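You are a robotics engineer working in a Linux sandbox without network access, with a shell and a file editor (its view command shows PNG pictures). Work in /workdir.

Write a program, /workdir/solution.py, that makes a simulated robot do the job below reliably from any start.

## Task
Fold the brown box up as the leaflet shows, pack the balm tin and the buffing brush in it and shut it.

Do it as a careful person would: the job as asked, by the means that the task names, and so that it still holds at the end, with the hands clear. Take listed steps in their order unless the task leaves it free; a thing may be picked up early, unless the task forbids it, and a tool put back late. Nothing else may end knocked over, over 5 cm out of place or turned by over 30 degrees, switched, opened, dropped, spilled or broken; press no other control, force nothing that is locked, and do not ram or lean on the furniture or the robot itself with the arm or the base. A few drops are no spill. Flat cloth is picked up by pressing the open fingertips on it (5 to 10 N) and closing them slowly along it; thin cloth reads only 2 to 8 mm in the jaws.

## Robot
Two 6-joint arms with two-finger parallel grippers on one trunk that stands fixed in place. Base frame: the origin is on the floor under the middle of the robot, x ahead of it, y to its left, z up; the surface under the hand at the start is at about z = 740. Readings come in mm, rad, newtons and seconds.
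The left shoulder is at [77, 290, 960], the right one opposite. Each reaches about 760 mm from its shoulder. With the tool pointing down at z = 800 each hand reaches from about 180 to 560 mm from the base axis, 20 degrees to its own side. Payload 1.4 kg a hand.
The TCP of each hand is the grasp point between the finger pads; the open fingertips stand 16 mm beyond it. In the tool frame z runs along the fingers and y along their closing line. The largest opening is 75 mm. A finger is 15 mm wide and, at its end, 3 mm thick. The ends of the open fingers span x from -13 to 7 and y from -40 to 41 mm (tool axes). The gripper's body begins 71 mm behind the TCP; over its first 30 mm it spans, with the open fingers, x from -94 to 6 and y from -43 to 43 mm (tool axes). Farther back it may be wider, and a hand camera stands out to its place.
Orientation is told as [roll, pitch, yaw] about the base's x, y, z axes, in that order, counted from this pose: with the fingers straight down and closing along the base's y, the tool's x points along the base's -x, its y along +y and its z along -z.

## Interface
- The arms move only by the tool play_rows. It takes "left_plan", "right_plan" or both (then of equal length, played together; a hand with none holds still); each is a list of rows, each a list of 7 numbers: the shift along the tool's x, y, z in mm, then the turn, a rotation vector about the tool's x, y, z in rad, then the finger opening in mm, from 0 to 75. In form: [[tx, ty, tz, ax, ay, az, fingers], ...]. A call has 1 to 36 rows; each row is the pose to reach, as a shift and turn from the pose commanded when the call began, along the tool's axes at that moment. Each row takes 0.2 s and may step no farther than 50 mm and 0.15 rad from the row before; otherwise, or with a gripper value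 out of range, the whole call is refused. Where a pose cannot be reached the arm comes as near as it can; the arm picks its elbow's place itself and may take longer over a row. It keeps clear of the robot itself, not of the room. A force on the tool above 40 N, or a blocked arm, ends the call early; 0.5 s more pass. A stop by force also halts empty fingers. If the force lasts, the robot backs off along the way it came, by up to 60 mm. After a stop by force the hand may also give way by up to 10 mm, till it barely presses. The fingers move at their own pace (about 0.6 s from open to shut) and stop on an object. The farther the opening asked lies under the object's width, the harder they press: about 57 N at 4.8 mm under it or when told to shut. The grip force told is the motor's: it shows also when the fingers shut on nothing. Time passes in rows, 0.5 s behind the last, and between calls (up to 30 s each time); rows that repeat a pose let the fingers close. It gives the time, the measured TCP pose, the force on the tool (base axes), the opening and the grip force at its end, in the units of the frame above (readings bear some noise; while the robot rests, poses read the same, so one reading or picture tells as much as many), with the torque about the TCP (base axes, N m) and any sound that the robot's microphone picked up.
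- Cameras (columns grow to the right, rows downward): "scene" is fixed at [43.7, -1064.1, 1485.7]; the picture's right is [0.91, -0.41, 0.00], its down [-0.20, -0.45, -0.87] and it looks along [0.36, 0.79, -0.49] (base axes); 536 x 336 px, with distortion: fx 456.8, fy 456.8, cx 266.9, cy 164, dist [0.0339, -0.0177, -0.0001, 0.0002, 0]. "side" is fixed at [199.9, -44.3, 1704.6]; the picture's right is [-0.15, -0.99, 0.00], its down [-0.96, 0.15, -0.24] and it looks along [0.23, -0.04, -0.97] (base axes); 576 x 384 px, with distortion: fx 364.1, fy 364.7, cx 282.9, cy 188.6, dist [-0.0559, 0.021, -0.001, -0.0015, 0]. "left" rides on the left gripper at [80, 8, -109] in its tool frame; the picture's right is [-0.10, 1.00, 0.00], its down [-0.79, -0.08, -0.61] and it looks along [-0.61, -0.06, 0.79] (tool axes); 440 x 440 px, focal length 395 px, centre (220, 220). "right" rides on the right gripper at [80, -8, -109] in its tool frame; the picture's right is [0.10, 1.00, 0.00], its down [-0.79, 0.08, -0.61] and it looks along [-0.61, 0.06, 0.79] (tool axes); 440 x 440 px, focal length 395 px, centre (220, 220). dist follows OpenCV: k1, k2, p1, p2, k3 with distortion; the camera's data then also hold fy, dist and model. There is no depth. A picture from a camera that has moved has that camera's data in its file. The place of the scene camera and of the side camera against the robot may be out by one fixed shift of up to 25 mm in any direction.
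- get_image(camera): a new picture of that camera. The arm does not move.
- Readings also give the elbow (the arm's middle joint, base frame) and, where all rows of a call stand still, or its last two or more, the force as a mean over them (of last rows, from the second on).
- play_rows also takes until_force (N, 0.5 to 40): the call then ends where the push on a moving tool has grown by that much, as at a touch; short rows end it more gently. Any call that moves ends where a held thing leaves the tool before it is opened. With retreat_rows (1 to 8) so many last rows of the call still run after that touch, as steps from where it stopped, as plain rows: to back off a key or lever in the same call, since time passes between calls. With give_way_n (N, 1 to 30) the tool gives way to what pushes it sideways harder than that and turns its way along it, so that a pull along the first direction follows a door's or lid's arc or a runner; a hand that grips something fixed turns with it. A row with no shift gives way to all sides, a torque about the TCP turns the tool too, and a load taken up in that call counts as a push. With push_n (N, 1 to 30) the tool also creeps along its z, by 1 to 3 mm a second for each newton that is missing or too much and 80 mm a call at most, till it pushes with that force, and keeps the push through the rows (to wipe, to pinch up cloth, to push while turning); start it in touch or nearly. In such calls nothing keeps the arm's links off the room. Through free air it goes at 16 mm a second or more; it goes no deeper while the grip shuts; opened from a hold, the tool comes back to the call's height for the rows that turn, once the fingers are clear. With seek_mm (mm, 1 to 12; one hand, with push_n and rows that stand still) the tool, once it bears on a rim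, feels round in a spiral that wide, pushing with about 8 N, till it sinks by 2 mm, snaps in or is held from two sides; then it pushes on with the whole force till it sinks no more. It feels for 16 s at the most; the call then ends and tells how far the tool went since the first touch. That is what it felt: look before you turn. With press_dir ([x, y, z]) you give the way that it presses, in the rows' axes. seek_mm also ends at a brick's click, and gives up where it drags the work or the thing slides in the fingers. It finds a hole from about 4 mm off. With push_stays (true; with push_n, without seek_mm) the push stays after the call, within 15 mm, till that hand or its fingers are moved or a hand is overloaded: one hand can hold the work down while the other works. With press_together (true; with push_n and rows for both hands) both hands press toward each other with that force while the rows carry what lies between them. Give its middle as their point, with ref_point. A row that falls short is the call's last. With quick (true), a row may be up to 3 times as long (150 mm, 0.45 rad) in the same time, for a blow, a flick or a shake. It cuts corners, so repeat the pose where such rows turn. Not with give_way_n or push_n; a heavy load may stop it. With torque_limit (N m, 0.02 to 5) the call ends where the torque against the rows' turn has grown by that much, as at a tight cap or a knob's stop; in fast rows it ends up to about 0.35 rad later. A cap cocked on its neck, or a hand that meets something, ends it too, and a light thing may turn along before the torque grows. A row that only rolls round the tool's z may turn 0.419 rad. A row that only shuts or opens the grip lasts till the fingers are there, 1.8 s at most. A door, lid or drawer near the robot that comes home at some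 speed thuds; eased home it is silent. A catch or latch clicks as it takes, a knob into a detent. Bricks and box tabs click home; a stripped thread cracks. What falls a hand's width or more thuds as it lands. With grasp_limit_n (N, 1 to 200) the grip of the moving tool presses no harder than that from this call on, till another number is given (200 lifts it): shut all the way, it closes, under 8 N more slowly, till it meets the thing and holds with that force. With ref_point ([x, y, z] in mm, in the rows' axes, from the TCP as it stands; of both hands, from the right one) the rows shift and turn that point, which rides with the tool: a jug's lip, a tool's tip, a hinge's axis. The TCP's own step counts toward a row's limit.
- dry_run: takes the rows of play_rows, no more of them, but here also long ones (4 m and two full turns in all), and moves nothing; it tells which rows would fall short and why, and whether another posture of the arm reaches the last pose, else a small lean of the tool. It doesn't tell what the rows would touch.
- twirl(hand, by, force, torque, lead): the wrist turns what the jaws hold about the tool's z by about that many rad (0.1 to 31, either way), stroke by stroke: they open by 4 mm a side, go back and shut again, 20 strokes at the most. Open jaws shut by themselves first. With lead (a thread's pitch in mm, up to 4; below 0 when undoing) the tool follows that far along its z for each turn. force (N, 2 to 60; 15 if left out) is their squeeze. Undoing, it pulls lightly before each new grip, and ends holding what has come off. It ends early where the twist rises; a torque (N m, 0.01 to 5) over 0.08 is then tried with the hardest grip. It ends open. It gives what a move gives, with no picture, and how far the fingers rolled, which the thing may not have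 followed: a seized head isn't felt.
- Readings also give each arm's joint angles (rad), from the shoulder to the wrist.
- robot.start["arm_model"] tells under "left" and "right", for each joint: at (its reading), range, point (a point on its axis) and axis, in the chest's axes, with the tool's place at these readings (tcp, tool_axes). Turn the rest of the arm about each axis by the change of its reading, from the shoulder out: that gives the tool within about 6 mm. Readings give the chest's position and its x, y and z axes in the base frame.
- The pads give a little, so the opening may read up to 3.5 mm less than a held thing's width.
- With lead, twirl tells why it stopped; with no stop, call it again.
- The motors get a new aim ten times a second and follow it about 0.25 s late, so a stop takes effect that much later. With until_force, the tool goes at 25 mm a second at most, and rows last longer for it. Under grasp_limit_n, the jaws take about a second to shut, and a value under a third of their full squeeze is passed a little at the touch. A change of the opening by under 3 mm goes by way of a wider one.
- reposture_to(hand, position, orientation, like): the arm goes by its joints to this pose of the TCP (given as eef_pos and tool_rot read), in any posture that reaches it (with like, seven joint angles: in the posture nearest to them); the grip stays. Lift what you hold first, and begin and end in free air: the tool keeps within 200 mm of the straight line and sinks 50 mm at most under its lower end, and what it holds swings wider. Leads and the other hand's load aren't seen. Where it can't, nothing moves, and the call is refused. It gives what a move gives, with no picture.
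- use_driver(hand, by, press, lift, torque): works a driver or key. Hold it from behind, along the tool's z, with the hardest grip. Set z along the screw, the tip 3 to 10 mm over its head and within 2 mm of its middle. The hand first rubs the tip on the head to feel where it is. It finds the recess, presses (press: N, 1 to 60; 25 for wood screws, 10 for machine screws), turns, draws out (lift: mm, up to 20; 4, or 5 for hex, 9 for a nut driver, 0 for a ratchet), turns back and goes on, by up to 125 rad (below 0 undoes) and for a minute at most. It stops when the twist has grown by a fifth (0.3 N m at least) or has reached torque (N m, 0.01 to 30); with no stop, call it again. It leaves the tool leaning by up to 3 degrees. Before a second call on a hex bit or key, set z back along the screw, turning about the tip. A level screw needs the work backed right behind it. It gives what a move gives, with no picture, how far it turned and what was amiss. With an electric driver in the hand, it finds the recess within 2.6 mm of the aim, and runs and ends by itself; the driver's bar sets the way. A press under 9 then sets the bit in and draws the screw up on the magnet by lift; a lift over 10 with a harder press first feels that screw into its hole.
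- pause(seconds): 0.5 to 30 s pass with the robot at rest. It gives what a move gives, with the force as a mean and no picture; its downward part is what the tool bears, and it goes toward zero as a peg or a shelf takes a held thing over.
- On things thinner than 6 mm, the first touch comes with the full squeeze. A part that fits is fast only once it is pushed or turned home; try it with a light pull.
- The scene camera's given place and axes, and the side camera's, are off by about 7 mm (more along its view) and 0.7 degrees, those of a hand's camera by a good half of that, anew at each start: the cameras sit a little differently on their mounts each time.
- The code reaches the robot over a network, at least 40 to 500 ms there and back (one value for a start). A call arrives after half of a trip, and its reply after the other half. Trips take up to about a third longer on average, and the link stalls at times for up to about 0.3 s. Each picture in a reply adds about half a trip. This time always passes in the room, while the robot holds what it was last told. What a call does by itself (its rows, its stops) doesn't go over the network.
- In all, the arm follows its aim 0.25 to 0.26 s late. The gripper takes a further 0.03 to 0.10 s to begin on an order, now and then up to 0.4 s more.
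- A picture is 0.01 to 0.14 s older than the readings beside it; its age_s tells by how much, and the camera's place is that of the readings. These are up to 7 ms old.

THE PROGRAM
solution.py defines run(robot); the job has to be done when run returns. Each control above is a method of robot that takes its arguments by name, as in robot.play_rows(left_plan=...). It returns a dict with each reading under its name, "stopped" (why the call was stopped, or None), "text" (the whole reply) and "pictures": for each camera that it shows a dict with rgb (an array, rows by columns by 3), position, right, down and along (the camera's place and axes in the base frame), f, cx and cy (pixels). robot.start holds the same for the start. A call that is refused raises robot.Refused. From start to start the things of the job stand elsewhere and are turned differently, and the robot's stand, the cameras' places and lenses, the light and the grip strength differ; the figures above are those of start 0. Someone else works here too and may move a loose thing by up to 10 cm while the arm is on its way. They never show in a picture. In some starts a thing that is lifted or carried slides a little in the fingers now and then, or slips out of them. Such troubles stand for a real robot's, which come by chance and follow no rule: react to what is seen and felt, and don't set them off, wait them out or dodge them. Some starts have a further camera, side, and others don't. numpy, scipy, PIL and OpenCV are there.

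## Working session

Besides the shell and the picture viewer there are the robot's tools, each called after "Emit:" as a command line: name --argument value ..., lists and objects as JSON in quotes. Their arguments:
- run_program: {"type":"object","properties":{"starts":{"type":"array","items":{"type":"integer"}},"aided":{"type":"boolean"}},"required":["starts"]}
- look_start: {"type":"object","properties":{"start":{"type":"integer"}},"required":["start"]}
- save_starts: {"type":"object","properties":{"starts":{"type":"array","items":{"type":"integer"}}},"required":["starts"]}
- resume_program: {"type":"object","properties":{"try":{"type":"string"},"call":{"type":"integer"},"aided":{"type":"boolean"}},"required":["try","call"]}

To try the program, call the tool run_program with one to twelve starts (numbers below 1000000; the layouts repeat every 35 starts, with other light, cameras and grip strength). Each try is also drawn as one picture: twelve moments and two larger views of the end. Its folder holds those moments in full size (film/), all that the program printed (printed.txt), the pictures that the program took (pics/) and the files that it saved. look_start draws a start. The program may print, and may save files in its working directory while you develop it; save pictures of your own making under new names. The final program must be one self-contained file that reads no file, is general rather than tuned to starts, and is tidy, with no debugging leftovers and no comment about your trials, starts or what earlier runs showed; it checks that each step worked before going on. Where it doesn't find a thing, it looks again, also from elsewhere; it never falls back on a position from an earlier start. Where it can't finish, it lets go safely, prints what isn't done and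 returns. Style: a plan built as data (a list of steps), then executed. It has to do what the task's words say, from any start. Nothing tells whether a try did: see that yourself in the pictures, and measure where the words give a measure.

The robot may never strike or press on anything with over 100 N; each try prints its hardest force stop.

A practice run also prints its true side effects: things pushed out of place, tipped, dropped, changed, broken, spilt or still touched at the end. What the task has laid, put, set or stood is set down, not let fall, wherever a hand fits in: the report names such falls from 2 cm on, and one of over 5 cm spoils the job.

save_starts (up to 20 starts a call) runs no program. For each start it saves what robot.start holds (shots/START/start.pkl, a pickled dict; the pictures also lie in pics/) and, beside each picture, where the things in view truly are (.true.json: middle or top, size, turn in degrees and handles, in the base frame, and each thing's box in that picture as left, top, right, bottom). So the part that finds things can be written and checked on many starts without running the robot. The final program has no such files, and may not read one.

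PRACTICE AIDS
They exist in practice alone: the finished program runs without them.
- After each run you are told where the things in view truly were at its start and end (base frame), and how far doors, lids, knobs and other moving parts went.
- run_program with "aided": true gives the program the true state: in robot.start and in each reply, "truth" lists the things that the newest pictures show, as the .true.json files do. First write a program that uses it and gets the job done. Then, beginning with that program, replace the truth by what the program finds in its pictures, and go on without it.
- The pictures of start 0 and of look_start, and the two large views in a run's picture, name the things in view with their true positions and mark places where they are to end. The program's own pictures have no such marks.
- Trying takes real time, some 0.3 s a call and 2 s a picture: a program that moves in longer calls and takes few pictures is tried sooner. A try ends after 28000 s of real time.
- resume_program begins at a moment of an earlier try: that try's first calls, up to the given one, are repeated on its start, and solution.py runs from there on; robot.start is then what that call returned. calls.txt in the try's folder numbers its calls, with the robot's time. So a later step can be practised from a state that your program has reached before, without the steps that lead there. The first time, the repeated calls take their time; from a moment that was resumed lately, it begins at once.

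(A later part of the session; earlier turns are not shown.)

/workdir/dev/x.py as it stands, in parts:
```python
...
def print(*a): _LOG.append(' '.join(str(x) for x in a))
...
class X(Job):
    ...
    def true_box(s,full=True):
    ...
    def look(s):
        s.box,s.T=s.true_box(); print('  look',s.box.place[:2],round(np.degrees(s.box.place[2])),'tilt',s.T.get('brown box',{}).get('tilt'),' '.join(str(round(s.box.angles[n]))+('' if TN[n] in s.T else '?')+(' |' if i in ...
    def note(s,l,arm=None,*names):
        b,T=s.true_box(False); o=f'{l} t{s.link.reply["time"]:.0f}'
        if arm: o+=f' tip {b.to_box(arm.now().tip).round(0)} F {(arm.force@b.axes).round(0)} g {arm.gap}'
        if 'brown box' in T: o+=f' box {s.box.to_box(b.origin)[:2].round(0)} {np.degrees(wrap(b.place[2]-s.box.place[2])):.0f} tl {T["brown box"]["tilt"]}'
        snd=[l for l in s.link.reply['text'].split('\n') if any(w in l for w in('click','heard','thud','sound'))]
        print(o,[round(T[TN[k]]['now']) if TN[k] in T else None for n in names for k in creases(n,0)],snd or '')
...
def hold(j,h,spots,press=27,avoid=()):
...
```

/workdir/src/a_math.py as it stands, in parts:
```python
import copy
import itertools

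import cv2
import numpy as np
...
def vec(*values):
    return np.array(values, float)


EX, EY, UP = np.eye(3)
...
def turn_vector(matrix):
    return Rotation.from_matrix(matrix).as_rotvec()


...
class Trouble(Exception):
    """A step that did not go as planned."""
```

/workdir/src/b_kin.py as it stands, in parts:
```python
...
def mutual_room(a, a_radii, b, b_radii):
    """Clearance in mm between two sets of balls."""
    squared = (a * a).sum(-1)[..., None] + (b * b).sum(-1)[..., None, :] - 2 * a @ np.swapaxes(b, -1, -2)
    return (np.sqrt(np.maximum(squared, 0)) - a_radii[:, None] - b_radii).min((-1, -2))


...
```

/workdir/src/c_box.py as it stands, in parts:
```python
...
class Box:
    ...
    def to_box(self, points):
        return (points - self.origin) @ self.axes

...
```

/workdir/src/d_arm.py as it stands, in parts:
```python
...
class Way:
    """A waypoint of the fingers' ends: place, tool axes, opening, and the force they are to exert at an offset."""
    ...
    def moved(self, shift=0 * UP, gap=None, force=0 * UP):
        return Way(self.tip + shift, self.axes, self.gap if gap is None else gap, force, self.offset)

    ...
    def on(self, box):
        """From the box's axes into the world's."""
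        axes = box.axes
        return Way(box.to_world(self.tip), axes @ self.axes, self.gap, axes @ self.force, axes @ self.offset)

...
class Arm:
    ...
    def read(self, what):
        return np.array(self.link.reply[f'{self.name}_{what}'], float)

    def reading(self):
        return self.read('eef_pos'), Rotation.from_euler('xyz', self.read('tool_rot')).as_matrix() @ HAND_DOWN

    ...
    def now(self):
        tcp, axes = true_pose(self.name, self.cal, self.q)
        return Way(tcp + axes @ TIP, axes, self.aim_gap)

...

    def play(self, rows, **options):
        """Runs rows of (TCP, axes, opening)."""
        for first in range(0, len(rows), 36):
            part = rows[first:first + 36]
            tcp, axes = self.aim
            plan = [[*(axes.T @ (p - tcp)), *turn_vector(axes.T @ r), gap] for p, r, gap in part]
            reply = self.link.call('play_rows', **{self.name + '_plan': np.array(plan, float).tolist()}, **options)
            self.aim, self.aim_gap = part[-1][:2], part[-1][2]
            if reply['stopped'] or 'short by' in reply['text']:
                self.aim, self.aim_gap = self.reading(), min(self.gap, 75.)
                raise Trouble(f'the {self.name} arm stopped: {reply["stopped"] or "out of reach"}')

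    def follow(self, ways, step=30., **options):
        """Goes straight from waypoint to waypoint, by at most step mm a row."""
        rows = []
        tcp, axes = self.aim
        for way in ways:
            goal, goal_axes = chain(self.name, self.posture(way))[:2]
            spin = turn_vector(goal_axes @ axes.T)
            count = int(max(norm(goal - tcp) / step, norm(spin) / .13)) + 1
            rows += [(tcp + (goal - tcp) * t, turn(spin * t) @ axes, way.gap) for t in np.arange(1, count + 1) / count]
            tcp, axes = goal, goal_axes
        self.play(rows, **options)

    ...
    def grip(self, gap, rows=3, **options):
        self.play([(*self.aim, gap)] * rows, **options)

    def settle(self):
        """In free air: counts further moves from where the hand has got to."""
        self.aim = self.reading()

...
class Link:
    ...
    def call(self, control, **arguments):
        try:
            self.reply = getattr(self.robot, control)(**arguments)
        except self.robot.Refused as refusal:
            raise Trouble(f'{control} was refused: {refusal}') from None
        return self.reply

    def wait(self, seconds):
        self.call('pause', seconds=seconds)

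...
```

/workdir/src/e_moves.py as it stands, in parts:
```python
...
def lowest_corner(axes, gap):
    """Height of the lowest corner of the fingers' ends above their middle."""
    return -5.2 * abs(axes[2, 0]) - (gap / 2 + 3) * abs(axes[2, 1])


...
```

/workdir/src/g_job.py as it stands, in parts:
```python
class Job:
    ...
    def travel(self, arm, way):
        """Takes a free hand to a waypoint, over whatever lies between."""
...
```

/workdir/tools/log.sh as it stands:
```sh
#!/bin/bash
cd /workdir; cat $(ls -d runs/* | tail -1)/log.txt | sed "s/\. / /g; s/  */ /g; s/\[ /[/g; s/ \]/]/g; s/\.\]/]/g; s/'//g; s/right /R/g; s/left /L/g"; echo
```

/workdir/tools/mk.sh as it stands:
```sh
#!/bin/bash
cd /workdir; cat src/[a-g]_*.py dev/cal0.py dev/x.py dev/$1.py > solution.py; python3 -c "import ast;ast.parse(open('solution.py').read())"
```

```bash
cd /workdir; cat dev/x.py dev/e24.py dev/e25.py dev/e26.py dev/e27.py dev/cal0.py
```

```text
import pickle, builtins, traceback
np.set_printoptions(precision=2,suppress=True,linewidth=200)
_LOG=[]
def print(*a): _LOG.append(' '.join(str(x) for x in a))
TN={n:'brown box '+{'flap':'lid flap','right wing':'right lid wing','left wing':'left lid wing'}.get(n,n) for n in PANELS if n!='base' and 'tab' not in n}
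ORDER=['right side','left side','right front ear','left front ear','right back ear','left back ear','front wall','wall top','inner wall','back wall','lid','right wing','left wing','flap']
class X(Job):
    def __init__(s,robot):
        super().__init__(robot)
        for h in SIDE: s.arms[h].cal=CAL[h]
        s.cams=('side','scene'); s.rival=True
    def truth(s):
        T={t['name']:t for t in s.link.reply.get('truth',[])}
        return T
    def true_box(s,full=True):
        T=s.truth()
        if full and any(n not in T for n in list(TN.values())+['brown box']):
            for c in s.cams+('right','left'):
                T.update({t['name']:t for t in s.link.robot.get_image(camera=c)['truth']})
                if all(n in T for n in list(TN.values())+['brown box']): break
            s.link.wait(.5); T.update(s.truth())
        b=T.get('brown box'); old=s.box or Box((0,0,0))
        return old.changed({n:T[k]['now'] for n,k in TN.items() if k in T},(*b['centre'][:2],np.radians(b['yaw'])) if b else None),T
    def look(s):
        s.box,s.T=s.true_box(); print('  look',s.box.place[:2],round(np.degrees(s.box.place[2])),'tilt',s.T.get('brown box',{}).get('tilt'),' '.join(str(round(s.box.angles[n]))+('' if TN[n] in s.T else '?')+(' |' if i in(1,5,8,10) else '') for i,n in enumerate(ORDER)))
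    def note(s,l,arm=None,*names):
        b,T=s.true_box(False); o=f'{l} t{s.link.reply["time"]:.0f}'
        if arm: o+=f' tip {b.to_box(arm.now().tip).round(0)} F {(arm.force@b.axes).round(0)} g {arm.gap}'
        if 'brown box' in T: o+=f' box {s.box.to_box(b.origin)[:2].round(0)} {np.degrees(wrap(b.place[2]-s.box.place[2])):.0f} tl {T["brown box"]["tilt"]}'
        snd=[l for l in s.link.reply['text'].split('\n') if any(w in l for w in('click','heard','thud','sound'))]
        print(o,[round(T[TN[k]]['now']) if TN[k] in T else None for n in names for k in creases(n,0)],snd or '')
    def score(s,h,ways,box=None):
        box=box or s.box; W=[w.on(box) for w in ways]
        q=solve_tip(h,np.array([w.tip for w in W]),np.array([w.axes for w in W])); m=joint_room(q).min()
        if m<0: return m
        B=arm_balls(h,q,max(w.gap for w in ways)); o=s.other(s.arms[h])
        return min(m,body_room(*B).min()/100+.05,(mutual_room(*B[:2],*arm_balls(o.name,o.q,o.gap)[:2]).min()-10)/100 if s.rival else 1)
    def best(s,h,make,keys,alongs=(0,),pitches=PITCHES,boxes=None):
        o=[]
        for p in pitches:
            for f in(1,-1):
                for a in alongs:
                    m=make(p,f,a); o.append((min([.1]+[s.score(h,k,b) for k,b in keys(m)])-abs(p)*1e-3-abs(a)*1e-4,p,f,a,m))
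        r=max(o,key=lambda x:x[0]); print('best',h,np.round(r[:4],2))
        if r[0]<-.03: raise Trouble('infeasible')
        return r[-1]
    def lift(s,h,name,want=15,alongs=(0,20,-20)):
        for k in range(3):
            if bend_of(s.box,name)>=want: return
            s.pinch_up(s.arms[h],name,s.best(h,lambda *v:Pinch(name,*v),lambda m:[(m.keys(),None)],alongs)); s.look()
    def fold(s,h,name,top,wait=8,alongs=(0,20,-20)):
        s.lift(h,name); g=s.best(h,lambda *v:Grip(name,*v),lambda m:[(m.keys(s.box,top),None)],alongs)
        s.take(s.arms[h],g); s.crease(s.arms[h],g,top,wait); s.look()
    def slide(s,arm,grip,place):
        w=grip.way(s.box); goal=s.box.changed(place=place); d=place[2]-s.box.place[2]
        p0,p1=s.box.to_world(w.tip),goal.to_world(w.tip); n=int(max(abs(d)/.08,norm(p1-p0)/15))+1
        arm.follow([Way(p0+(p1-p0)*k,about(2,s.box.place[2]+d*k)@w.axes,0) for k in np.linspace(0,1,n+1)[1:]]); s.box=goal
    def carry(s,h,name,xy,yaw,angle=None,alongs=(0,20,-20)):
        arm=s.arms[h]; place=vec(*xy,s.box.place[2]+wrap(np.radians(yaw)-s.box.place[2])); angle=angle or bend_of(s.box,name)
        def keys(m): return [([m.open_way(s.box).back(35),m.open_way(s.box)],None)]+[([m.way(s.box,angle)],s.box.changed(place=s.box.place+(place-s.box.place)*k)) for k in np.linspace(0,1,9)]+[([m.way(s.box,angle).back(40)],s.box.changed(place=place))]
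        g=s.best(h,lambda *v:Grip(name,*v),keys,alongs); s.take(arm,g); s.bend(arm,g,angle); s.slide(arm,g,place); s.note('slid',arm,name); s.let_go(arm,g); s.look()
def run(robot):
    j=X(robot); j.store=[]
    try: main(j,j.arms['left'],j.arms['right'])
    except Exception as e: print(repr(e),[(f.name,f.lineno) for f in traceback.extract_tb(e.__traceback__)],[l for l in j.link.reply['text'].split('\n') if 'short' in l]); builtins.print('ERR')
    open('log.txt','w').write('\n'.join(_LOG)); pickle.dump(j.store,open('store.pkl','wb'))
def hold(j,h,spots,press=27,avoid=()):
    o=[]; w0=j.other(j.arms[h]).name; j.rival=False; card=j.box.cloud(); card=card[card[:,2]>8]
    W=[w.on(j.box) for w in avoid]; AB=arm_balls(w0,solve_tip(w0,np.array([w.tip for w in W]),np.array([w.axes for w in W])),46)[:2]
    for xy in spots:
      for tilt,lean in leanings((0,15,30,40,50)):
        for roll in range(0,360,45):
            axes=lean@about(2,np.radians(roll))@HAND_DOWN; w=Way(vec(*xy,3-lowest_corner(axes,0)),axes,0.); B=w.balls(h)
            low=min((B[0][:-2,2]-B[1][:-2]).min(),mutual_room(*B,card,np.full(len(card),2.)))
            if low<4: continue
            s=j.score(h,[w,w.back(40)])
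            if s<0: continue
            v=w.on(j.box); m=np.nanmin(mutual_room(*AB,*arm_balls(h,solve_tip(h,v.tip,v.axes),0)[:2]))
            o.append((min(.1,s,(m-15)/200)-tilt*1e-3,tilt,roll,m,low,*xy,w))
    r=max(o,key=lambda x:x[0]); print('hold',np.round(r[:-1],2)); w=r[-1]; arm=j.arms[h]; j.rival=True
    j.travel(arm,w.moved(50*UP).on(j.box)); arm.land(w.on(j.box),press); j.note('holding',arm); return w
def ear(j,h,name,top=145):
    g=j.best(h,lambda *v:EarGrip(name,*v),lambda m:[(m.keys(j.box,top),None)],(0,),(0,10,-10))
    j.take(j.arms[h],g); j.crease(j.arms[h],g,top,3); j.box=j.true_box(False)[0]; j.note('ear',None,name,PANELS[name].parent)
EARS=('right back ear','left back ear','right front ear','left front ear')
def main(j,L,R):
    j.look(); j.park(L)
    j.lift('right','right side'); j.carry('right','right side',(385,-300),-90,90)
    j.fold('right','right side',150); j.fold('right','left side',150)
def main(j,L,R):
    j.look()
    w=hold(j,'left',(0,268),avoid=[w for n in EARS[:2] for f in(1,-1) for w in EarGrip(n,0,f,0).keys(j.box,145)])
    for n in EARS: ear(j,'right',n)
    L.follow([L.now().moved(40*UP)])
    j.look()
    j.fold('right','inner wall',135)
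    W=j.best('right',lambda p,f,a:roll_over_ways(p,f),lambda m:[(m,None)])
    hold(j,'left',(0,215),avoid=W)
    j.travel(R,W[0].moved(40*UP).on(j.box))
    for k in(0,3,5,7,8,9):
        j.follow(R,W[{0:0,3:1,5:4,7:6,8:8,9:9}[k]:k+1],step=8); j.note(f'w{k}',R,'front wall','inner wall','right side','left side','right front ear','left front ear')
def main(j,L,R):
    j.look()
    W=j.best('right',lambda p,f,a:roll_over_ways(j.box,p,f,a),lambda m:[(m,None)])
    hold(j,'left',[(x,y) for x in(-45,-20,0,20) for y in(10,30)],avoid=W)
    j.look(); j.travel(R,W[0].moved(40*UP).on(j.box)); j.follow(R,[W[0].moved(6*UP)],step=10); R.settle()
    N=('front wall','inner wall','right side','left side','right front ear','left front ear')
    for k,w in enumerate(W):
        j.follow(R,[w],step=8); j.note(f'w{k}',R,*N)
def main(j,L,R):
    j.box=j.true_box(False)[0]; R.aim_gap=46
    N=('front wall','inner wall','right side','left side','right front ear','left front ear')
    w=R.now(); axes=j.box.axes.T@w.axes
    for y,z,g in((-60,32,40),(-63,30,32),(-65,28,24),(-67,26,17),(-68,24,12),(-68,22,0),(-68,16,0)):
        j.follow(R,[Way(vec(0,y,z),axes,g)]*2,step=5); j.note(f'g{g}',R,*N); print(R.read('grip_force'))
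    R.grip(40); j.note('open',R,*N); j.link.wait(5); j.note('wait',R,*N)
    R.follow([R.now().moved(60*UP)]); L.follow([L.now().moved(20*UP),L.now().moved(70*UP)]); j.look()
CAL={'left':np.array([5.6, -2.1, -8.01, 7.21, 17.03, -17.25, 3.31, 0.98, 0.41, 1.74, -0.27, -2.44, -0.0, 0.12, 0.8, 5.67, 7.7, -0.0, 0.49, 0.47, 0.11, 9.57, -1.5, -0.14]),'right':np.array([-6.42, 4.86, 1.9, -0.69, -24.37, 22.03, 5.31, 0.37, -6.71, -6.3, -1.21, -1.83, -0.0, 0.21, -0.17, 9.96, 19.25, -0.0, -0.35, -2.32, 1.02, -4.67, -8.48, -0.16])}
BOX0=([439.99, -100.94, 740.0],-2.5833723906422996)
```

```bash
cd /workdir; ls runs | tail -5; ls runs/033_start0 runs/033_start0/*; tools/log.sh; tail -8 runs/033_start0/calls.txt; ls start0/pics shots/0 shots/0/pics v pics | head -80
```

```text
029_start0
030_start0
031_start0
032_start0
033_start0
runs/033_start0/calls.txt
runs/033_start0/film.png
runs/033_start0/log.txt
runs/033_start0/printed.txt
runs/033_start0/solution.py
runs/033_start0/store.pkl

runs/033_start0:
calls.txt
film
film.png
log.txt
printed.txt
solution.py
store.pkl

runs/033_start0/film:
00_289s.png
01_289s.png
02_307s.png
03_307s.png
04_307s.png
05_307s.png
06_323s.png
07_323s.png
08_323s.png
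09_323s.png
10_331s.png
11_331s.png
g40 t326 tip [-0 -60 31] F [-0 1 7] g 39.4 box [0 0] 0 tl 0 [88, 42, 83, 83, 84, 90, 90] 
0.4
g32 t327 tip [-0 -62 29] F [-0 3 7] g 31.8 box [0 0] 0 tl 0 [88, 40, 93, 84, 84, 89, 89] 
0.7
g24 t328 tip [0 -65 28] F [-4 3 9] g 24.2 box [0 0] 0 tl 0 [88, 39, 103, 84, 84, 89, 89] 
8.3
g17 t330 tip [-0 -66 26] F [-4 1 9] g 17.9 box [0 -1] 0 tl 0 [89, 42, 112, 86, 86, 90, 90] 
10.2
Trouble(the Rarm stopped: stopped in row 2 (Rhand): the held thing Lthe tool; the commanded pose is now the measured one) [(run, 783), (main, 810), (follow, 670), (follow, 432), (play, 420)] []
179 322.4 s play_rows
180 323.5 s play_rows
181 324.6 s play_rows
182 325.7 s play_rows
183 326.7 s play_rows
184 327.9 s play_rows
185 329.5 s play_rows
186 331.0 s play_rows
pics:

shots/0:
pics
start.pkl

shots/0/pics:
000_left.json
000_left.png
000_left.true.json
000_right.json
000_right.png
000_right.true.json
000_scene.json
000_scene.png
000_scene.true.json
000_side.json
000_side.png
000_side.true.json

start0/pics:
000_left.json
000_left.png
000_right.json
000_right.png
000_scene.json
000_scene.png
000_side.json
000_side.png

v:
a.png
```

View /workdir/runs/033_start0/film.png

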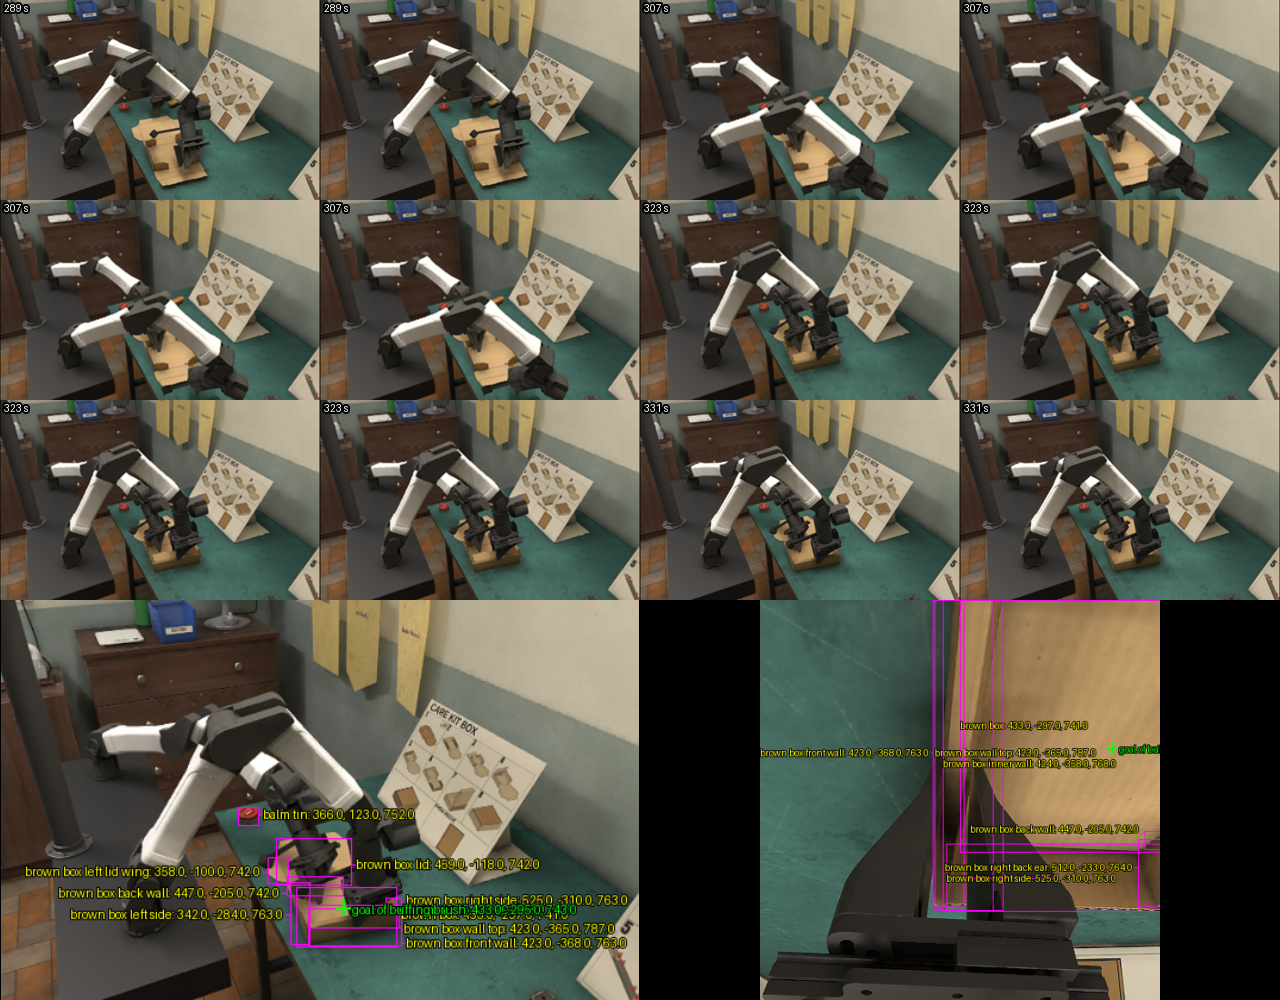

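```bash
cd /workdir; cat tools/mont.py; cat dev/cam.py; cat shots/0/pics/000_side.true.json | head -c 5000
```

```text
import sys,cv2,numpy as np
def mont(files,out,cols,scale=1,labels=None):
    ims=[cv2.imread(f) if isinstance(f,str) else f for f in files]
    ims=[cv2.resize(i,None,fx=scale,fy=scale,interpolation=cv2.INTER_CUBIC if scale>1 else cv2.INTER_AREA) for i in ims]
    h=max(i.shape[0] for i in ims);w=max(i.shape[1] for i in ims)
    rows=(len(ims)+cols-1)//cols
    M=np.zeros((rows*h,cols*w,3),np.uint8)
    for k,i in enumerate(ims):
        r,c=divmod(k,cols);M[r*h:r*h+i.shape[0],c*w:c*w+i.shape[1]]=i
        l=labels[k] if labels else (files[k].split('/')[-1] if isinstance(files[k],str) else '')
        cv2.putText(M,str(l),(c*w+3,r*h+14),0,0.45,(0,255,255),1)
    cv2.imwrite(out,M)
if __name__=='__main__':
    mont(sys.argv[4:],sys.argv[1],int(sys.argv[2]),float(sys.argv[3]))
class Cam:
    def __init__(s,pic):
        s.rgb=pic['rgb']; s.p=np.array(pic['position'],float)
        s.R=Rot.from_matrix(np.c_[pic['right'],pic['down'],pic['along']]).as_matrix()
        s.f=A(pic['f'],pic.get('fy',pic['f'])); s.c=A(pic['cx'],pic['cy']); s.dist=np.array(pic.get('dist',np.zeros(5)),float)
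    def moved(s,p,R):
        c=copy.copy(s); c.p,c.R=p,R; return c
    def distort(s,n):
        k1,k2,p1,p2,k3=s.dist; x,y=n[...,0],n[...,1]; r=np.minimum(x*x+y*y,2.); k=1+r*(k1+r*(k2+r*k3))
        return np.stack([x*k+2*p1*x*y+p2*(r+2*x*x),y*k+p1*(r+2*y*y)+2*p2*x*y],-1)
    def project(s,P):
        X=(np.asarray(P,float)-s.p)@s.R
        return s.distort(X[...,:2]/np.maximum(X[...,2:],1.))*s.f+s.c
    def rays(s,uv):
        d=(np.asarray(uv,float)-s.c)/s.f; n=d.copy()
        for _ in range(6): n=n+d-s.distort(n)
        return np.concatenate([n,np.ones_like(n[...,:1])],-1)@s.R.T
    def on_plane(s,uv,z):
        r=s.rays(uv); return s.p+r*((z-s.p[2])/r[...,2:])
    def sample(s,P,img=None):
        uv=s.project(P).astype(np.float32)
        return cv2.remap(s.rgb if img is None else img,uv[...,0],uv[...,1],cv2.INTER_LINEAR)
{"time_s": 0.0, "things": [{"name": "brown box", "centre": [440.0, -101.0, 741.0], "size": [183.0, 143.0, 3.0], "yaw": -148.0, "tilt": 0, "foot_top_z": [740.0, 743.0], "box": [253, 143, 326, 226]}, {"name": "balm tin", "centre": [366.0, 123.0, 752.0], "size": [53.0, 53.0, 25.0], "yaw": 37.0, "tilt": 0, "foot_top_z": [740.0, 765.0], "box": [206, 212, 227, 230]}, {"name": "brown box inside", "top": [441.0, -103.0, 743.0], "size": [156.0, 106.0], "yaw": -148.0}, {"name": "buffing brush", "centre": [637.0, 54.0, 754.0], "size": [104.0, 36.0, 29.0], "yaw": 19.0, "tilt": 0, "foot_top_z": [740.0, 769.0], "box": [218, 106, 243, 141]}, {"name": "brown box right side", "centre": [344.0, -161.0, 741.0], "moves": "turns", "axis": [-0.53, 0.85, 0.0], "pivot": [363.0, -150.0, 741.0], "now": 0.0, "shut_open": [90.0, 0.0], "box": [298, 201, 331, 237]}, {"name": "brown box right front ear", "centre": [294.0, -81.0, 741.0], "handles": [[286.0, -61.0, 741.0]], "moves":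 "turns", "axis": [0.85, 0.53, 0.0], "pivot": [308.0, -104.0, 741.0], "now": -0.0, "shut_open": [90.0, 0.0], "box": [283, 226, 308, 247]}, {"name": "brown box inner wall", "centre": [364.0, 19.0, 741.0], "handles": [[358.0, 31.0, 741.0]], "moves": "turns", "axis": [0.85, 0.53, 0.0], "pivot": [376.0, 1.0, 741.0], "now": 0.0, "shut_open": [90.0, 0.0], "box": [229, 188, 282, 246]}, {"name": "brown box wall top", "centre": [377.0, -1.0, 741.0], "moves": "turns", "axis": [0.85, 0.53, 0.0], "pivot": [379.0, -4.0, 741.0], "now": -0.0, "shut_open": [90.0, 0.0], "box": [240, 186, 284, 236]}, {"name": "brown box right back ear", "centre": [394.0, -240.0, 741.0], "handles": [[407.0, -253.0, 741.0]], "moves": "turns", "axis": [-0.85, -0.53, 0.0], "pivot": [380.0, -220.0, 741.0], "now": 0.0, "shut_open": [90.0, 0.0]}, {"name": "brown box front wall", "centre": [391.0, -22.0, 741.0], "moves": "turns", "axis": [0.85, 0.53, 0.0], "pivot": [402.0, -41.0, 741.0], "now": -0.0, "shut_open": [90.0, 0.0], "box": [241, 176, 297, 236]}, {"name": "brown box left front ear", "centre": [485.0, 39.0, 741.0], "handles": [[467.0, 52.0, 741.0]], "moves": "turns", "axis": [0.85, 0.53, 0.0], "pivot": [500.0, 17.0, 741.0], "now": -0.0, "shut_open": [90.0, 0.0], "box": [232, 164, 254, 187]}, {"name": "brown box back wall", "centre": [490.0, -180.0, 741.0], "moves": "turns", "axis": [-0.85, -0.53, 0.0], "pivot": [478.0, -162.0, 741.0], "now": -0.0, "shut_open": [90.0, 0.0], "box": [293, 134, 328, 169]}, {"name": "brown box right lid wing", "centre": [450.0, -312.0, 741.0], "handles": [[446.0, -326.0, 741.0]], "moves": "turns", "axis": [-0.53, 0.85, 0.0], "pivot": [463.0, -301.0, 741.0], "now": 0.0, "shut_open": [90.0, 0.0]}, {"name": "brown box lid", "centre": [536.0, -255.0, 741.0], "moves": "turns", "axis":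 [-0.85, -0.53, 0.0], "pivot": [501.0, -199.0, 741.0], "now": 0.0, "shut_open": [90.0, 0.0], "box": [305, 108, 368, 144]}, {"name": "brown box left side", "centre": [536.0, -41.0, 741.0], "moves": "turns", "axis": [0.53, -0.85, 0.0], "pivot": [518.0, -53.0, 741.0], "now": 0.0, "shut_open": [90.0, 0.0], "box": [245, 134, 291, 175]}, {"name": "brown box left back ear", "centre": [585.0, -120.0, 741.0], "handles": [[587.0, -140.0, 741.0]], "moves": "turns", "axis": [-0.85, -0.53, 0.0], "pivot": [573.0, -99.0, 741.0], "now": 0.0, "shut_open": [90.0, 0.0], "box": [283, 126, 304, 143]}]}
```

```bash
cd /workdir; python3 - <<'E'
import re
s=open('src/d_arm.py').read()
old=s[s.index("    def play(self, rows"):s.index("    def follow(self, ways, step=30., **options):")]
new='''    def play(self, rows, carrying=False, **options):
        """Runs rows of (TCP, axes, opening). Card that slips from between the fingers ends them only when carrying."""
        while rows:
            part = rows[:36]
            tcp, axes = self.aim
            plan = [[*(axes.T @ (p - tcp)), *turn_vector(axes.T @ r), gap] for p, r, gap in part]
            reply = self.link.call('play_rows', **{self.name + '_plan': np.array(plan, float).tolist()}, **options)
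            self.aim, self.aim_gap = part[-1][:2], part[-1][2]
            slipped = re.search(r'row (\\d+).*held thing left', reply['stopped'] or '')
            if reply['stopped'] or 'short by' in reply['text']:
                self.aim, self.aim_gap = self.reading(), min(self.gap, 75.)
                if carrying or not slipped:
                    raise Trouble(f'the {self.name} arm stopped: {reply["stopped"] or "out of reach"}')
            rows = rows[int(slipped[1]) - 1 if slipped else 36:]

'''
s=s.replace(old,new); open('src/d_arm.py','w').write(s)
s=open('src/a_math.py').read().replace('import itertools\n','import itertools\nimport re\n'); open('src/a_math.py','w').write(s)
E
cat > dev/e28.py <<'E'
def main(j,L,R):
    j.box=j.true_box(False)[0]; R.aim_gap=R.gap
    N=('front wall','inner wall','right side','left side','right front ear','left front ear')
    w=R.now(); axes=j.box.axes.T@w.axes; j.note('start',R,*N)
    for y,z,g in((-67,24,12),(-67,24,8),(-67,24,0),(-67,18,0),(-67,12,0)):
        j.follow(R,[Way(vec(0,y,z),axes,g)]*2,step=5); j.note(f'g{g}',R,*N); print(R.read('grip_force'))
    R.grip(40); j.note('open',R,*N); j.link.wait(5); j.note('wait',R,*N)
    R.follow([R.now().moved(60*UP)]); L.follow([L.now().moved(20*UP),L.now().moved(70*UP)]); j.look()
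E
tools/mk.sh e28
```

```text
(no output)
```

Emit:
resume_program --try "033_start0" --call 186 --aided true

```text
start 0: the program ran to its end; ended at 357 s after 15 calls; force stops 0; side effects: kit box front is still touched; kit box roll is still touched; kit box inner is still touched; picture: runs/034_start0/film.png
truly, at the start (base frame, mm): brown box middle [440.0, -101.0, 741.0], turned -148.0 degrees; balm tin middle [366.0, 123.0, 752.0], turned 37.0 degrees; brown box inside top [441.0, -103.0, 743.0], turned -148.0 degrees; buffing brush middle [637.0, 54.0, 754.0], turned 19.0 degrees; brown box right side middle [344.0, -161.0, 741.0], turned to 0.0 degrees (shut 90.0, open 0.0); brown box right front ear middle [294.0, -81.0, 741.0], turned to -0.0 degrees (shut 90.0, open 0.0); brown box inner wall middle [364.0, 19.0, 741.0], turned to 0.0 degrees (shut 90.0, open 0.0); brown box wall top middle [377.0, -1.0, 741.0], turned to -0.0 degrees (shut 90.0, open 0.0); brown box right back ear middle [394.0, -240.0, 741.0], turned to 0.0 degrees (shut 90.0, open 0.0); brown box front wall middle [391.0, -22.0, 741.0], turned to -0.0 degrees (shut 90.0, open 0.0); brown box left front ear middle [485.0, 39.0, 741.0], turned to -0.0 degrees (shut 90.0, open 0.0); brown box back wall middle [490.0, -180.0, 741.0], turned to -0.0 degrees (shut 90.0, open 0.0); brown box right lid wing middle [450.0, -312.0, 741.0], turned to 0.0 degrees (shut 90.0, open 0.0); brown box lid middle [536.0, -255.0, 741.0], turned to 0.0 degrees (shut 90.0, open 0.0); brown box left side middle [536.0, -41.0, 741.0], turned to 0.0 degrees (shut 90.0, open 0.0); brown box left back ear middle [585.0, -120.0, 741.0], turned to 0.0 degrees (shut 90.0, open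 0.0)
truly, at the end (base frame, mm): brown box middle [432.0, -301.0, 781.0], turned -8.0 degrees; balm tin middle [366.0, 123.0, 752.0], turned 37.0 degrees; brown box inside top [432.0, -299.0, 782.0], turned -8.0 degrees; buffing brush middle [637.0, 54.0, 754.0], turned 19.0 degrees; brown box inner wall middle [422.0, -366.0, 845.0], turned to 94.1 degrees (shut 90.0, open 0.0); brown box front wall middle [420.0, -378.0, 820.0], turned to 49.9 degrees (shut 90.0, open 0.0); brown box wall top middle [419.0, -387.0, 843.0], turned to 22.1 degrees (shut 90.0, open 0.0); brown box right front ear middle [488.0, -372.0, 822.0], turned to 84.2 degrees (shut 90.0, open 0.0); brown box left side middle [340.0, -282.0, 802.0], turned to 85.4 degrees (shut 90.0, open 0.0); brown box left front ear middle [357.0, -353.0, 823.0], turned to 83.2 degrees (shut 90.0, open 0.0); brown box left back ear middle [374.0, -212.0, 783.0], turned to 71.2 degrees (shut 90.0, open 0.0); brown box back wall middle [445.0, -212.0, 759.0], turned to 8.2 degrees (shut 90.0, open 0.0); brown box right side middle [524.0, -309.0, 801.0], turned to 86.7 degrees (shut 90.0, open 0.0); brown box right back ear middle [512.0, -234.0, 782.0], turned to 74.6 degrees (shut 90.0, open 0.0); brown box lid middle [457.0, -125.0, 750.0], turned to 2.6 degrees (shut 90.0, open 0.0); brown box left lid wing middle [356.0, -107.0, 751.0], turned to 0.5 degrees (shut 90.0, open 0.0)
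truly, parts that move: brown box right side turns from 90 (shut) to 0 (open) degrees: 0 at the start, 0 to 87.6 on the way, 86.7 at the end; brown box right front ear turns from 90 (shut) to 0 (open) degrees: -0 at the start, -0 to 84.2 on the way, 84.2 at the end; brown box inner wall turns from 90 (shut) to 0 (open) degrees: 0 at the start, 0 to 123.8 on the way, 94.1 at the end; brown box wall top turns from 90 (shut) to 0 (open) degrees: -0 at the start, -0 to 58.8 on the way, 22.1 at the end; brown box right back ear turns from 90 (shut) to 0 (open) degrees: 0 at the start, 0 to 74.7 on the way, 74.6 at the end; brown box front wall turns from 90 (shut) to 0 (open) degrees: -0 at the start, -0 to 90.9 on the way, 49.9 at the end; brown box left front ear turns from 90 (shut) to 0 (open) degrees: -0 at the start, -0 to 83.2 on the way, 83.2 at the end; brown box back wall turns from 90 (shut) to 0 (open) degrees: -0 at the start, -0.5 to 21.5 on the way, 8.2 at the end
```

```bash
cd /workdir; tools/log.sh
```

```text
start t331 tip [0 -68 26] F [-0 -0 2] g 12.9 box [0 0] 0 tl 0 [90, 49, 120, 87, 87, None, None] 
g12 t333 tip [0 -66 25] F [-4 -0 4] g 11.5 box [0 -1] 0 tl 0 [91, 46, 123, 87, 87, None, None] 
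10.9
g8 t335 tip [0 -68 24] F [3 1 3] g 9.0 box [0 -1] 0 tl 0 [91, 52, 124, 87, 87, None, None] 
30.5
g0 t341 tip [0 -69 24] F [0 0 3] g 8.4 box [0 -1] 0 tl 0 [91, 56, 122, 88, 88, None, None] 
28.0
g0 t342 tip [-0 -68 23] F [3 -0 16] g 8.3 box [0 -1] 0 tl 0 [91, 57, 122, 88, 88, None, None] 
27.9
g0 t343 tip [-1 -69 21] F [-3 -1 26] g 8.3 box [0 -1] 0 tl 0 [91, 59, 120, 88, 88, None, None] 
28.0
open t346 tip [1 -62 24] F [-0 -0 0] g 40.7 box [-0 -7] 0 tl 0 [85, 42, 97, 88, 88, None, None] 
wait t352 tip [2 -60 24] F [-1 -0 -0] g 39.6 box [0 -9] -1 tl 0 [82, 33, 96, 88, 88, None, None] 
 look [432 -301] -8 tilt 16 87 85 | 84 83 75 71 | 50 22 94 | 8 3 | 0 0 0
```

```bash
cd /workdir; for r in 029 030 031 032; do echo == $r; cat runs/${r}_start0/log.txt | sed "s/\. / /g; s/  */ /g; s/\[ /[/g; s/ \]/]/g; s/\.\]/]/g; s/'//g" | cut -c1-150 | tail -22; echo; done; cat runs/032_start0/calls.txt | tail -32 | tr '\n' ';'
```

```text
== 029
ear t208 tip [93 -34 12] F [-2 -2 2] g 0.0 box [-21 6] -4 tl 0 [11, 102] 
left front ear [0.07 15 25]
ear t225 tip [-71 -37 12] F [2 -1 -2] g 0.0 box [0 0] 0 tl 0 [153, 86] 
 look [354 -280] -25 tilt 0 87? 86 | 10 87 12? 85 | 0 1 1 | 0 0 | 1 0 0
best right [0.1 0 -1 0]
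closed t245 tip [-4 -127 -2] F [1 -7 28] g 69.8 box [0 0] 0 tl 0 [1, 1] 
rolled t250 tip [-1 -119 17] F [4 1 24] g 52.3 box [0 1] 0 tl 0 [8, 59] 
held t253 tip [1 -135 14] F [1 -4 14] g 37.0 box [-0 15] -1 tl 0 [2, 46] 
 look [361 -260] -26 tilt 0 70 86 | 10 87 12? 85? | 0 0 26 | 0 0 | 1 0 0
best right [0.09 10 1 -20]
taken t266 tip [23 -147 17] F [4 -3 0] g 2.4 box [-0 1] 0 tl 0 [2, 29] 
top t279 tip [22 -119 41] F [2 0 12] g 10.8 box [-15 14] 6 tl 0 [7, 81] 
 look [361 -249] -25 tilt 0 55 86? | 15 87 12 85? | 1 1 46 | 0 0 | 1 0 0
best right [0.1 0 1 0]
hold [0.1 0 90 124.33]
holding t294 tip [-4 218 -5] F [-2 1 28] g 0.3 box [0 0] 0 tl 0 [] 
w0 t297 tip [6 -167 20] F [-1 0 4] g 46.1 box [0 0] 0 tl 0 [0, -1, 37, None, None, 15, 87] 
w3 t300 tip [9 -127 54] F [2 -1 -2] g 46.1 box [0 0] 0 tl 0 [0, -1, 36, None, None, 15, 87] 
w5 t302 tip [10 -94 61] F [-3 -1 -0] g 46.1 box [0 0] 0 tl 0 [0, -1, 36, 55, 86, 15, 87] 
w7 t303 tip [7 -70 45] F [-3 -1 1] g 46.1 box [0 0] 0 tl 0 [0, -1, 36, 55, 86, 15, 87] 
w8 t304 tip [9 -69 37] F [-0 -1 2] g 46.1 box [0 0] 0 tl 0 [0, -1, 36, 55, 86, 15, 87] 
w9 t305 tip [10 -71 31] F [-0 -0 2] g 46.1 box [0 0] 0 tl 0 [0, -1, 36, 55, 86, 15, 87] 

== 030
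 look [422 -300] -11 tilt 0 87 88 | -12 -13 -12 -13 | 1 0 0 | 0 0 | 0? 0 0?
hold [0.08 15 0 61.88]
holding t163 tip [-5 269 -4] F [1 1 28] g 0.3 box [0 0] 0 tl 0 [] 
right back ear [0.1 15 100]
ear t176 tip [62 37 13] F [-1 1 -2] g 0.0 box [-5 -1] -1 tl 0 [142, 83] 
left back ear [-0.02 30 100]
Trouble(the right arm stopped: out of reach) [(run, 774), (main, 801), (ear, 795), (follow, 661), (follow, 432), (play, 420)] time: 188.3
left_eef_pos: [468.4, -35.6, 754.1]
left_tool_rot: [-0.269, -0.092, -0.154]
left_contact_force: [1.0, 2.0, 27.7]
left_torque: [-0.02, 0.04, 0.01]
left_finger_gap: 0.3
left_grip_force: 43.6
left_joint angles: [0.588, 1.264, 0.0, 0.745, 0.9

== 031
taken t245 tip [-98 -93 28] F [-2 -1 3] g 2.1 box [2 -1] 0 tl 0 [-13] 
top t255 tip [-77 -46 28] F [4 0 3] g 2.1 box [2 -1] 0 tl 0 [144] 
ear t261 box [0 0] 0 tl 0 [82, 88] 
 look [432 -303] -9 tilt 0 86 88 | 74 82 75? 82 | 1 0 0 | 0? 0 | 1 0 0
best right [0.1 0 -1 0]
closed t276 tip [-5 -128 -2] F [3 -0 29] g 69.1 box [-0 -5] 0 tl 0 [0, 0] 
rolled t283 tip [-3 -112 8] F [4 0 15] g 19.2 box [-0 1] 0 tl 0 [7, 14] 
held t286 tip [-3 -104 2] F [3 0 12] g 0.0 box [0 0] 0 tl 0 [7, 14] 
 look [433 -294] -8 tilt 0 85 88 | 72 82 75? 82? | 0 7 14 | 0 0 | 0 0 0
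best right [0.08 -20 1 0]
taken t299 tip [2 -147 20] F [-1 2 -1] g 1.9 box [-0 1] 0 tl 0 [10, 21] 
top t312 tip [3 -101 30] F [-2 -2 2] g 1.8 box [3 6] 0 tl 0 [18, 111] 
 look [437 -294] -9 tilt 0 85 88 | 72 82 75? 82? | 1 9 65 | 0 0 | 0 0 0
best right [0.1 0 1 0]
hold [0.08 15 270 133.43]
holding t327 tip [-4 222 -7] F [-2 -0 28] g 0.3 box [0 0] 0 tl 0 [] 
w0 t331 tip [-8 -164 22] F [-0 -0 2] g 45.7 box [0 0] 0 tl 0 [1, 9, 65, None, None, 72, 82] 
w3 t333 tip [-8 -135 55] F [1 -5 -2] g 45.5 box [-0 1] 0 tl 7 [6, 13, 90, None, None, 72, 82] 
w5 t335 tip [-6 -95 60] F [4 -1 -2] g 45.9 box [0 0] 0 tl 0 [0, 8, 65, 85, 88, 72, 82] 
w7 t337 tip [-6 -69 50] F [-2 -0 2] g 45.9 box [0 0] 0 tl 0 [0, 8, 65, 85, 88, 72, 82] 
w8 t338 tip [-8 -66 42] F [-0 -1 2] g 45.9 box [0 0] 0 tl 0 [0, 8, 65, 85, 88, 72, 82] 
w9 t339 tip [-9 -68 35] F [0 1 2] g 45.9 box [0 0] 0 tl 0 [0, 8, 65, 85, 88, 72, 82] 

== 032
 look [433 -294] -8 tilt 0 85 88 | 72 82 0? 0? | 0 7 14 | 0 0 | 0 0 0
best right [0.09 -10 1 0]
hold [0.07 30 45 45.28 6.95 -45 30]
holding t301 tip [-51 36 -14] F [-6 10 33] g 0.0 box [-1 -1] 0 tl 0 [] 
 look [433 -295] -8 tilt 0 85 88 | 72 82 75 78 | 0 7 14 | 0 0 | 0? 0 0?
w0 t310 tip [-0 -175 4] F [1 -2 -0] g 0.0 box [0 0] 0 tl 0 [0, 7, 14, 85, 88, 72, 82] 
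w1 t311 tip [-0 -159 3] F [2 -7 2] g 0.0 box [0 -1] 0 tl 0 [0, 7, 14, 85, 88, 72, 82] 
w2 t313 tip [-1 -147 25] F [5 -5 -3] g 0.0 box [0 -1] 0 tl 0 [8, 11, 20, 85, 88, 72, 82] 
w3 t314 tip [-0 -134 44] F [4 -5 -2] g 0.0 box [0 -1] 0 tl 0 [19, 15, 25, 85, 88, 72, 82] 
w4 t315 tip [-0 -115 62] F [3 -5 -2] g 0.0 box [0 -1] 0 tl 0 [39, 16, 26, 81, 87, 75, 82] 
w5 t317 tip [0 -88 72] F [4 -4 0] g 0.0 box [0 -1] 0 tl 0 [62, 17, 28, 78, 85, 82, 85] 
w6 t319 tip [0 -55 72] F [4 -2 1] g 0.0 box [0 -1] 0 tl 0 [90, 16, 27, 78, 85, 91, 90] 
w7 t320 tip [0 -48 67] F [-2 -2 6] g 0.0 box [0 -1] 0 tl 0 [91, 22, 33, 78, 84, 94, 100] 
w8 t321 tip [0 -43 58] F [1 -1 7] g 0.0 box [0 -1] 0 tl 0 [91, 36, 38, 78, 84, 97, 100] 
w9 t322 tip [0 -57 56] F [-4 1 4] g 46.7 box [0 -1] 0 tl 0 [91, 40, 43, 80, 84, 96, 93] 
w10 t324 tip [-0 -56 48] F [-1 2 6] g 46.7 box [0 -1] 0 tl 0 [91, 43, 51, 81, 84, 96, 94] 
w11 t325 tip [-0 -59 36] F [-1 1 7] g 46.7 box [0 -1] 0 tl 0 [91, 41, 71, 82, 84, 94, 94] 

150 288.6 s get_image;151 288.9 s get_image;152 289.1 s get_image;153 290.4 s pause;154 290.6 s get_image;155 290.9 s get_image;156 291.2 s get_image;157 291.4 s get_image;158 292.7 s pause;159 296.1 s play_rows;160 298.2 s play_rows;161 300.3 s play_rows;162 301.2 s play_rows;163 301.4 s get_image;164 301.7 s get_image;165 302.0 s get_image;166 302.2 s get_image;167 303.5 s pause;168 307.2 s play_rows;169 308.7 s play_rows;170 309.8 s play_rows;171 311.1 s play_rows;172 312.6 s play_rows;173 313.9 s play_rows;174 315.4 s play_rows;175 316.9 s play_rows;176 318.6 s play_rows;177 319.9 s play_rows;178 320.9 s play_rows;179 322.4 s play_rows;180 323.5 s play_rows;181 324.6 s play_rows;
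```

```bash
cd /workdir; tail -16 runs/034_start0/calls.txt | tr '\n' ';'
python3 - <<'E'
s=open('dev/x.py').read()
s=s.replace("def hold(j,h,spots,press=27,avoid=()):","def hold(j,h,spots,press=27,avoid=(),z=3,go=True,rolls=range(0,360,45)):")
s=s.replace("for roll in range(0,360,45):","for roll in rolls:").replace("w=Way(vec(*xy,3-lowest_corner(axes,0)),axes,0.)","w=Way(vec(*xy,z-lowest_corner(axes,0)),axes,0.)")
s=s.replace("mutual_room(*B,card,np.full(len(card),2.)))","mutual_room(*B,card,np.full(len(card),2.)) if z<10 else 99)")
s=s.replace("    j.travel(arm,w.moved(50*UP).on(j.box)); arm.land","    if not go: return w\n    j.travel(arm,w.moved(50*UP).on(j.box)); arm.land")
s+='''def inbox(j,w): return Way(j.box.to_box(w.tip),j.box.axes.T@w.axes,w.gap)
NF=('front wall','inner wall','right side','left side','right front ear','left front ear')
'''
open('dev/x.py','w').write(s)
E
cat > dev/e29.py <<'E'
def main(j,L,R):
    j.look(); R.aim_gap=12
    L.follow([L.now().moved(15*UP),L.now().moved(70*UP)]); j.look()
    w=hold(j,'left',[(x,-66) for x in(-50,-60,-70)],avoid=[inbox(j,R.now())],z=50,go=False,rolls=(90,270))
    j.travel(L,w.moved(25*UP).on(j.box)); j.follow(L,[w.moved(6*UP)],step=8); L.settle()
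    for f in(0,8,16,22,28,33,37):
        j.follow(L,[w.moved(-min(f/8,4)*UP,force=-f*UP)]*2,step=5); j.note(f'f{f}',L,*NF)
    j.follow(L,[w.moved(20*UP)]); j.note('up',L,*NF)
    R.grip(30); j.note('open',R,*NF); j.link.wait(5); j.note('wait',R,*NF)
E
tools/mk.sh e29
```

```text
186 331.0 s play_rows;187 332.0 s play_rows;188 333.4 s play_rows;189 334.9 s play_rows;190 340.8 s play_rows;191 342.1 s play_rows;192 343.4 s play_rows;193 346.1 s play_rows;194 351.8 s pause;195 353.1 s play_rows;196 354.7 s play_rows;197 354.9 s get_image;198 355.2 s get_image;199 355.5 s get_image;200 355.8 s get_image;201 357.0 s pause;
```

Emit:
resume_program --try "034_start0" --call 187 --aided true

```text
start 0: the program ran to its end; ended at 339 s after 11 calls; force stops 0; side effects: kit box front is still touched; kit box inner is still touched; picture: runs/035_start0/film.png
truly, at the start (base frame, mm): brown box middle [440.0, -101.0, 741.0], turned -148.0 degrees; balm tin middle [366.0, 123.0, 752.0], turned 37.0 degrees; brown box inside top [441.0, -103.0, 743.0], turned -148.0 degrees; buffing brush middle [637.0, 54.0, 754.0], turned 19.0 degrees; brown box right side middle [344.0, -161.0, 741.0], turned to 0.0 degrees (shut 90.0, open 0.0); brown box right front ear middle [294.0, -81.0, 741.0], turned to -0.0 degrees (shut 90.0, open 0.0); brown box inner wall middle [364.0, 19.0, 741.0], turned to 0.0 degrees (shut 90.0, open 0.0); brown box wall top middle [377.0, -1.0, 741.0], turned to -0.0 degrees (shut 90.0, open 0.0); brown box right back ear middle [394.0, -240.0, 741.0], turned to 0.0 degrees (shut 90.0, open 0.0); brown box front wall middle [391.0, -22.0, 741.0], turned to -0.0 degrees (shut 90.0, open 0.0); brown box left front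 ear middle [485.0, 39.0, 741.0], turned to -0.0 degrees (shut 90.0, open 0.0); brown box back wall middle [490.0, -180.0, 741.0], turned to -0.0 degrees (shut 90.0, open 0.0); brown box right lid wing middle [450.0, -312.0, 741.0], turned to 0.0 degrees (shut 90.0, open 0.0); brown box lid middle [536.0, -255.0, 741.0], turned to 0.0 degrees (shut 90.0, open 0.0); brown box left side middle [536.0, -41.0, 741.0], turned to 0.0 degrees (shut 90.0, open 0.0); brown box left back ear middle [585.0, -120.0, 741.0], turned to 0.0 degrees (shut 90.0, open 0.0)
truly, at the end (base frame, mm): brown box middle [434.0, -298.0, 742.0], turned -8.0 degrees; balm tin middle [366.0, 123.0, 752.0], turned 37.0 degrees; brown box inside top [434.0, -296.0, 743.0], turned -8.0 degrees; buffing brush middle [637.0, 54.0, 754.0], turned 19.0 degrees; brown box wall top middle [425.0, -366.0, 787.0], turned to 45.6 degrees (shut 90.0, open 0.0); brown box inner wall middle [426.0, -360.0, 768.0], turned to 124.0 degrees (shut 90.0, open 0.0); brown box front wall middle [425.0, -369.0, 763.0], turned to 90.6 degrees (shut 90.0, open 0.0); brown box left back ear middle [376.0, -216.0, 764.0], turned to 76.3 degrees (shut 90.0, open 0.0); brown box left side middle [343.0, -286.0, 763.0], turned to 87.7 degrees (shut 90.0, open 0.0); brown box back wall middle [446.0, -205.0, 742.0], turned to -0.4 degrees (shut 90.0, open 0.0); brown box right side middle [526.0, -310.0, 763.0], turned to 87.7 degrees (shut 90.0, open 0.0); brown box right back ear middle [512.0, -233.0, 764.0], turned to 74.6 degrees (shut 90.0, open 0.0); brown box lid middle [458.0, -118.0, 742.0], turned to 0.1 degrees (shut 90.0, open 0.0); brown box left lid wing middle [356.0, -102.0, 742.0], turned to 0.2 degrees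 (shut 90.0, open 0.0); brown box right lid wing middle [560.0, -129.0, 742.0], turned to 0.5 degrees (shut 90.0, open 0.0); brown box lid flap middle [469.0, -35.0, 742.0], turned to 0.1 degrees (shut 90.0, open 0.0)
truly, parts that move: brown box right side turns from 90 (shut) to 0 (open) degrees: 0 at the start, 0 to 87.7 on the way, 87.7 at the end; brown box right front ear turns from 90 (shut) to 0 (open) degrees: -0 at the start, -0 to -0 on the way, -0 at the end; brown box inner wall turns from 90 (shut) to 0 (open) degrees: 0 at the start, 0 to 124.3 on the way, 124 at the end; brown box wall top turns from 90 (shut) to 0 (open) degrees: -0 at the start, -0 to 49.1 on the way, 45.6 at the end; brown box right back ear turns from 90 (shut) to 0 (open) degrees: 0 at the start, 0 to 74.7 on the way, 74.6 at the end; brown box front wall turns from 90 (shut) to 0 (open) degrees: -0 at the start, -0 to 90.6 on the way, 90.6 at the end; brown box left front ear turns from 90 (shut) to 0 (open) degrees: -0 at the start, -0 to -0 on the way, -0 at the end; brown box back wall turns from 90 (shut) to 0 (open) degrees: -0 at the start, -1 to 0.1 on the way, -0.4 at the end
ERR
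```

```bash
cd /workdir; tools/log.sh
```

```text
 look [433 -299] -8 tilt 0 87 87 | 0? 0? 75 78 | 91 49 123 | 0 0 | 0 0 0
 look [434 -298] -8 tilt 0 88 88 | 0? 0? 75 76 | 91 45 124 | 0 0 | 0 0 0
ValueError(max() iterable argument is empty) [(run, 787), (main, 815), (hold, 803)] []
```

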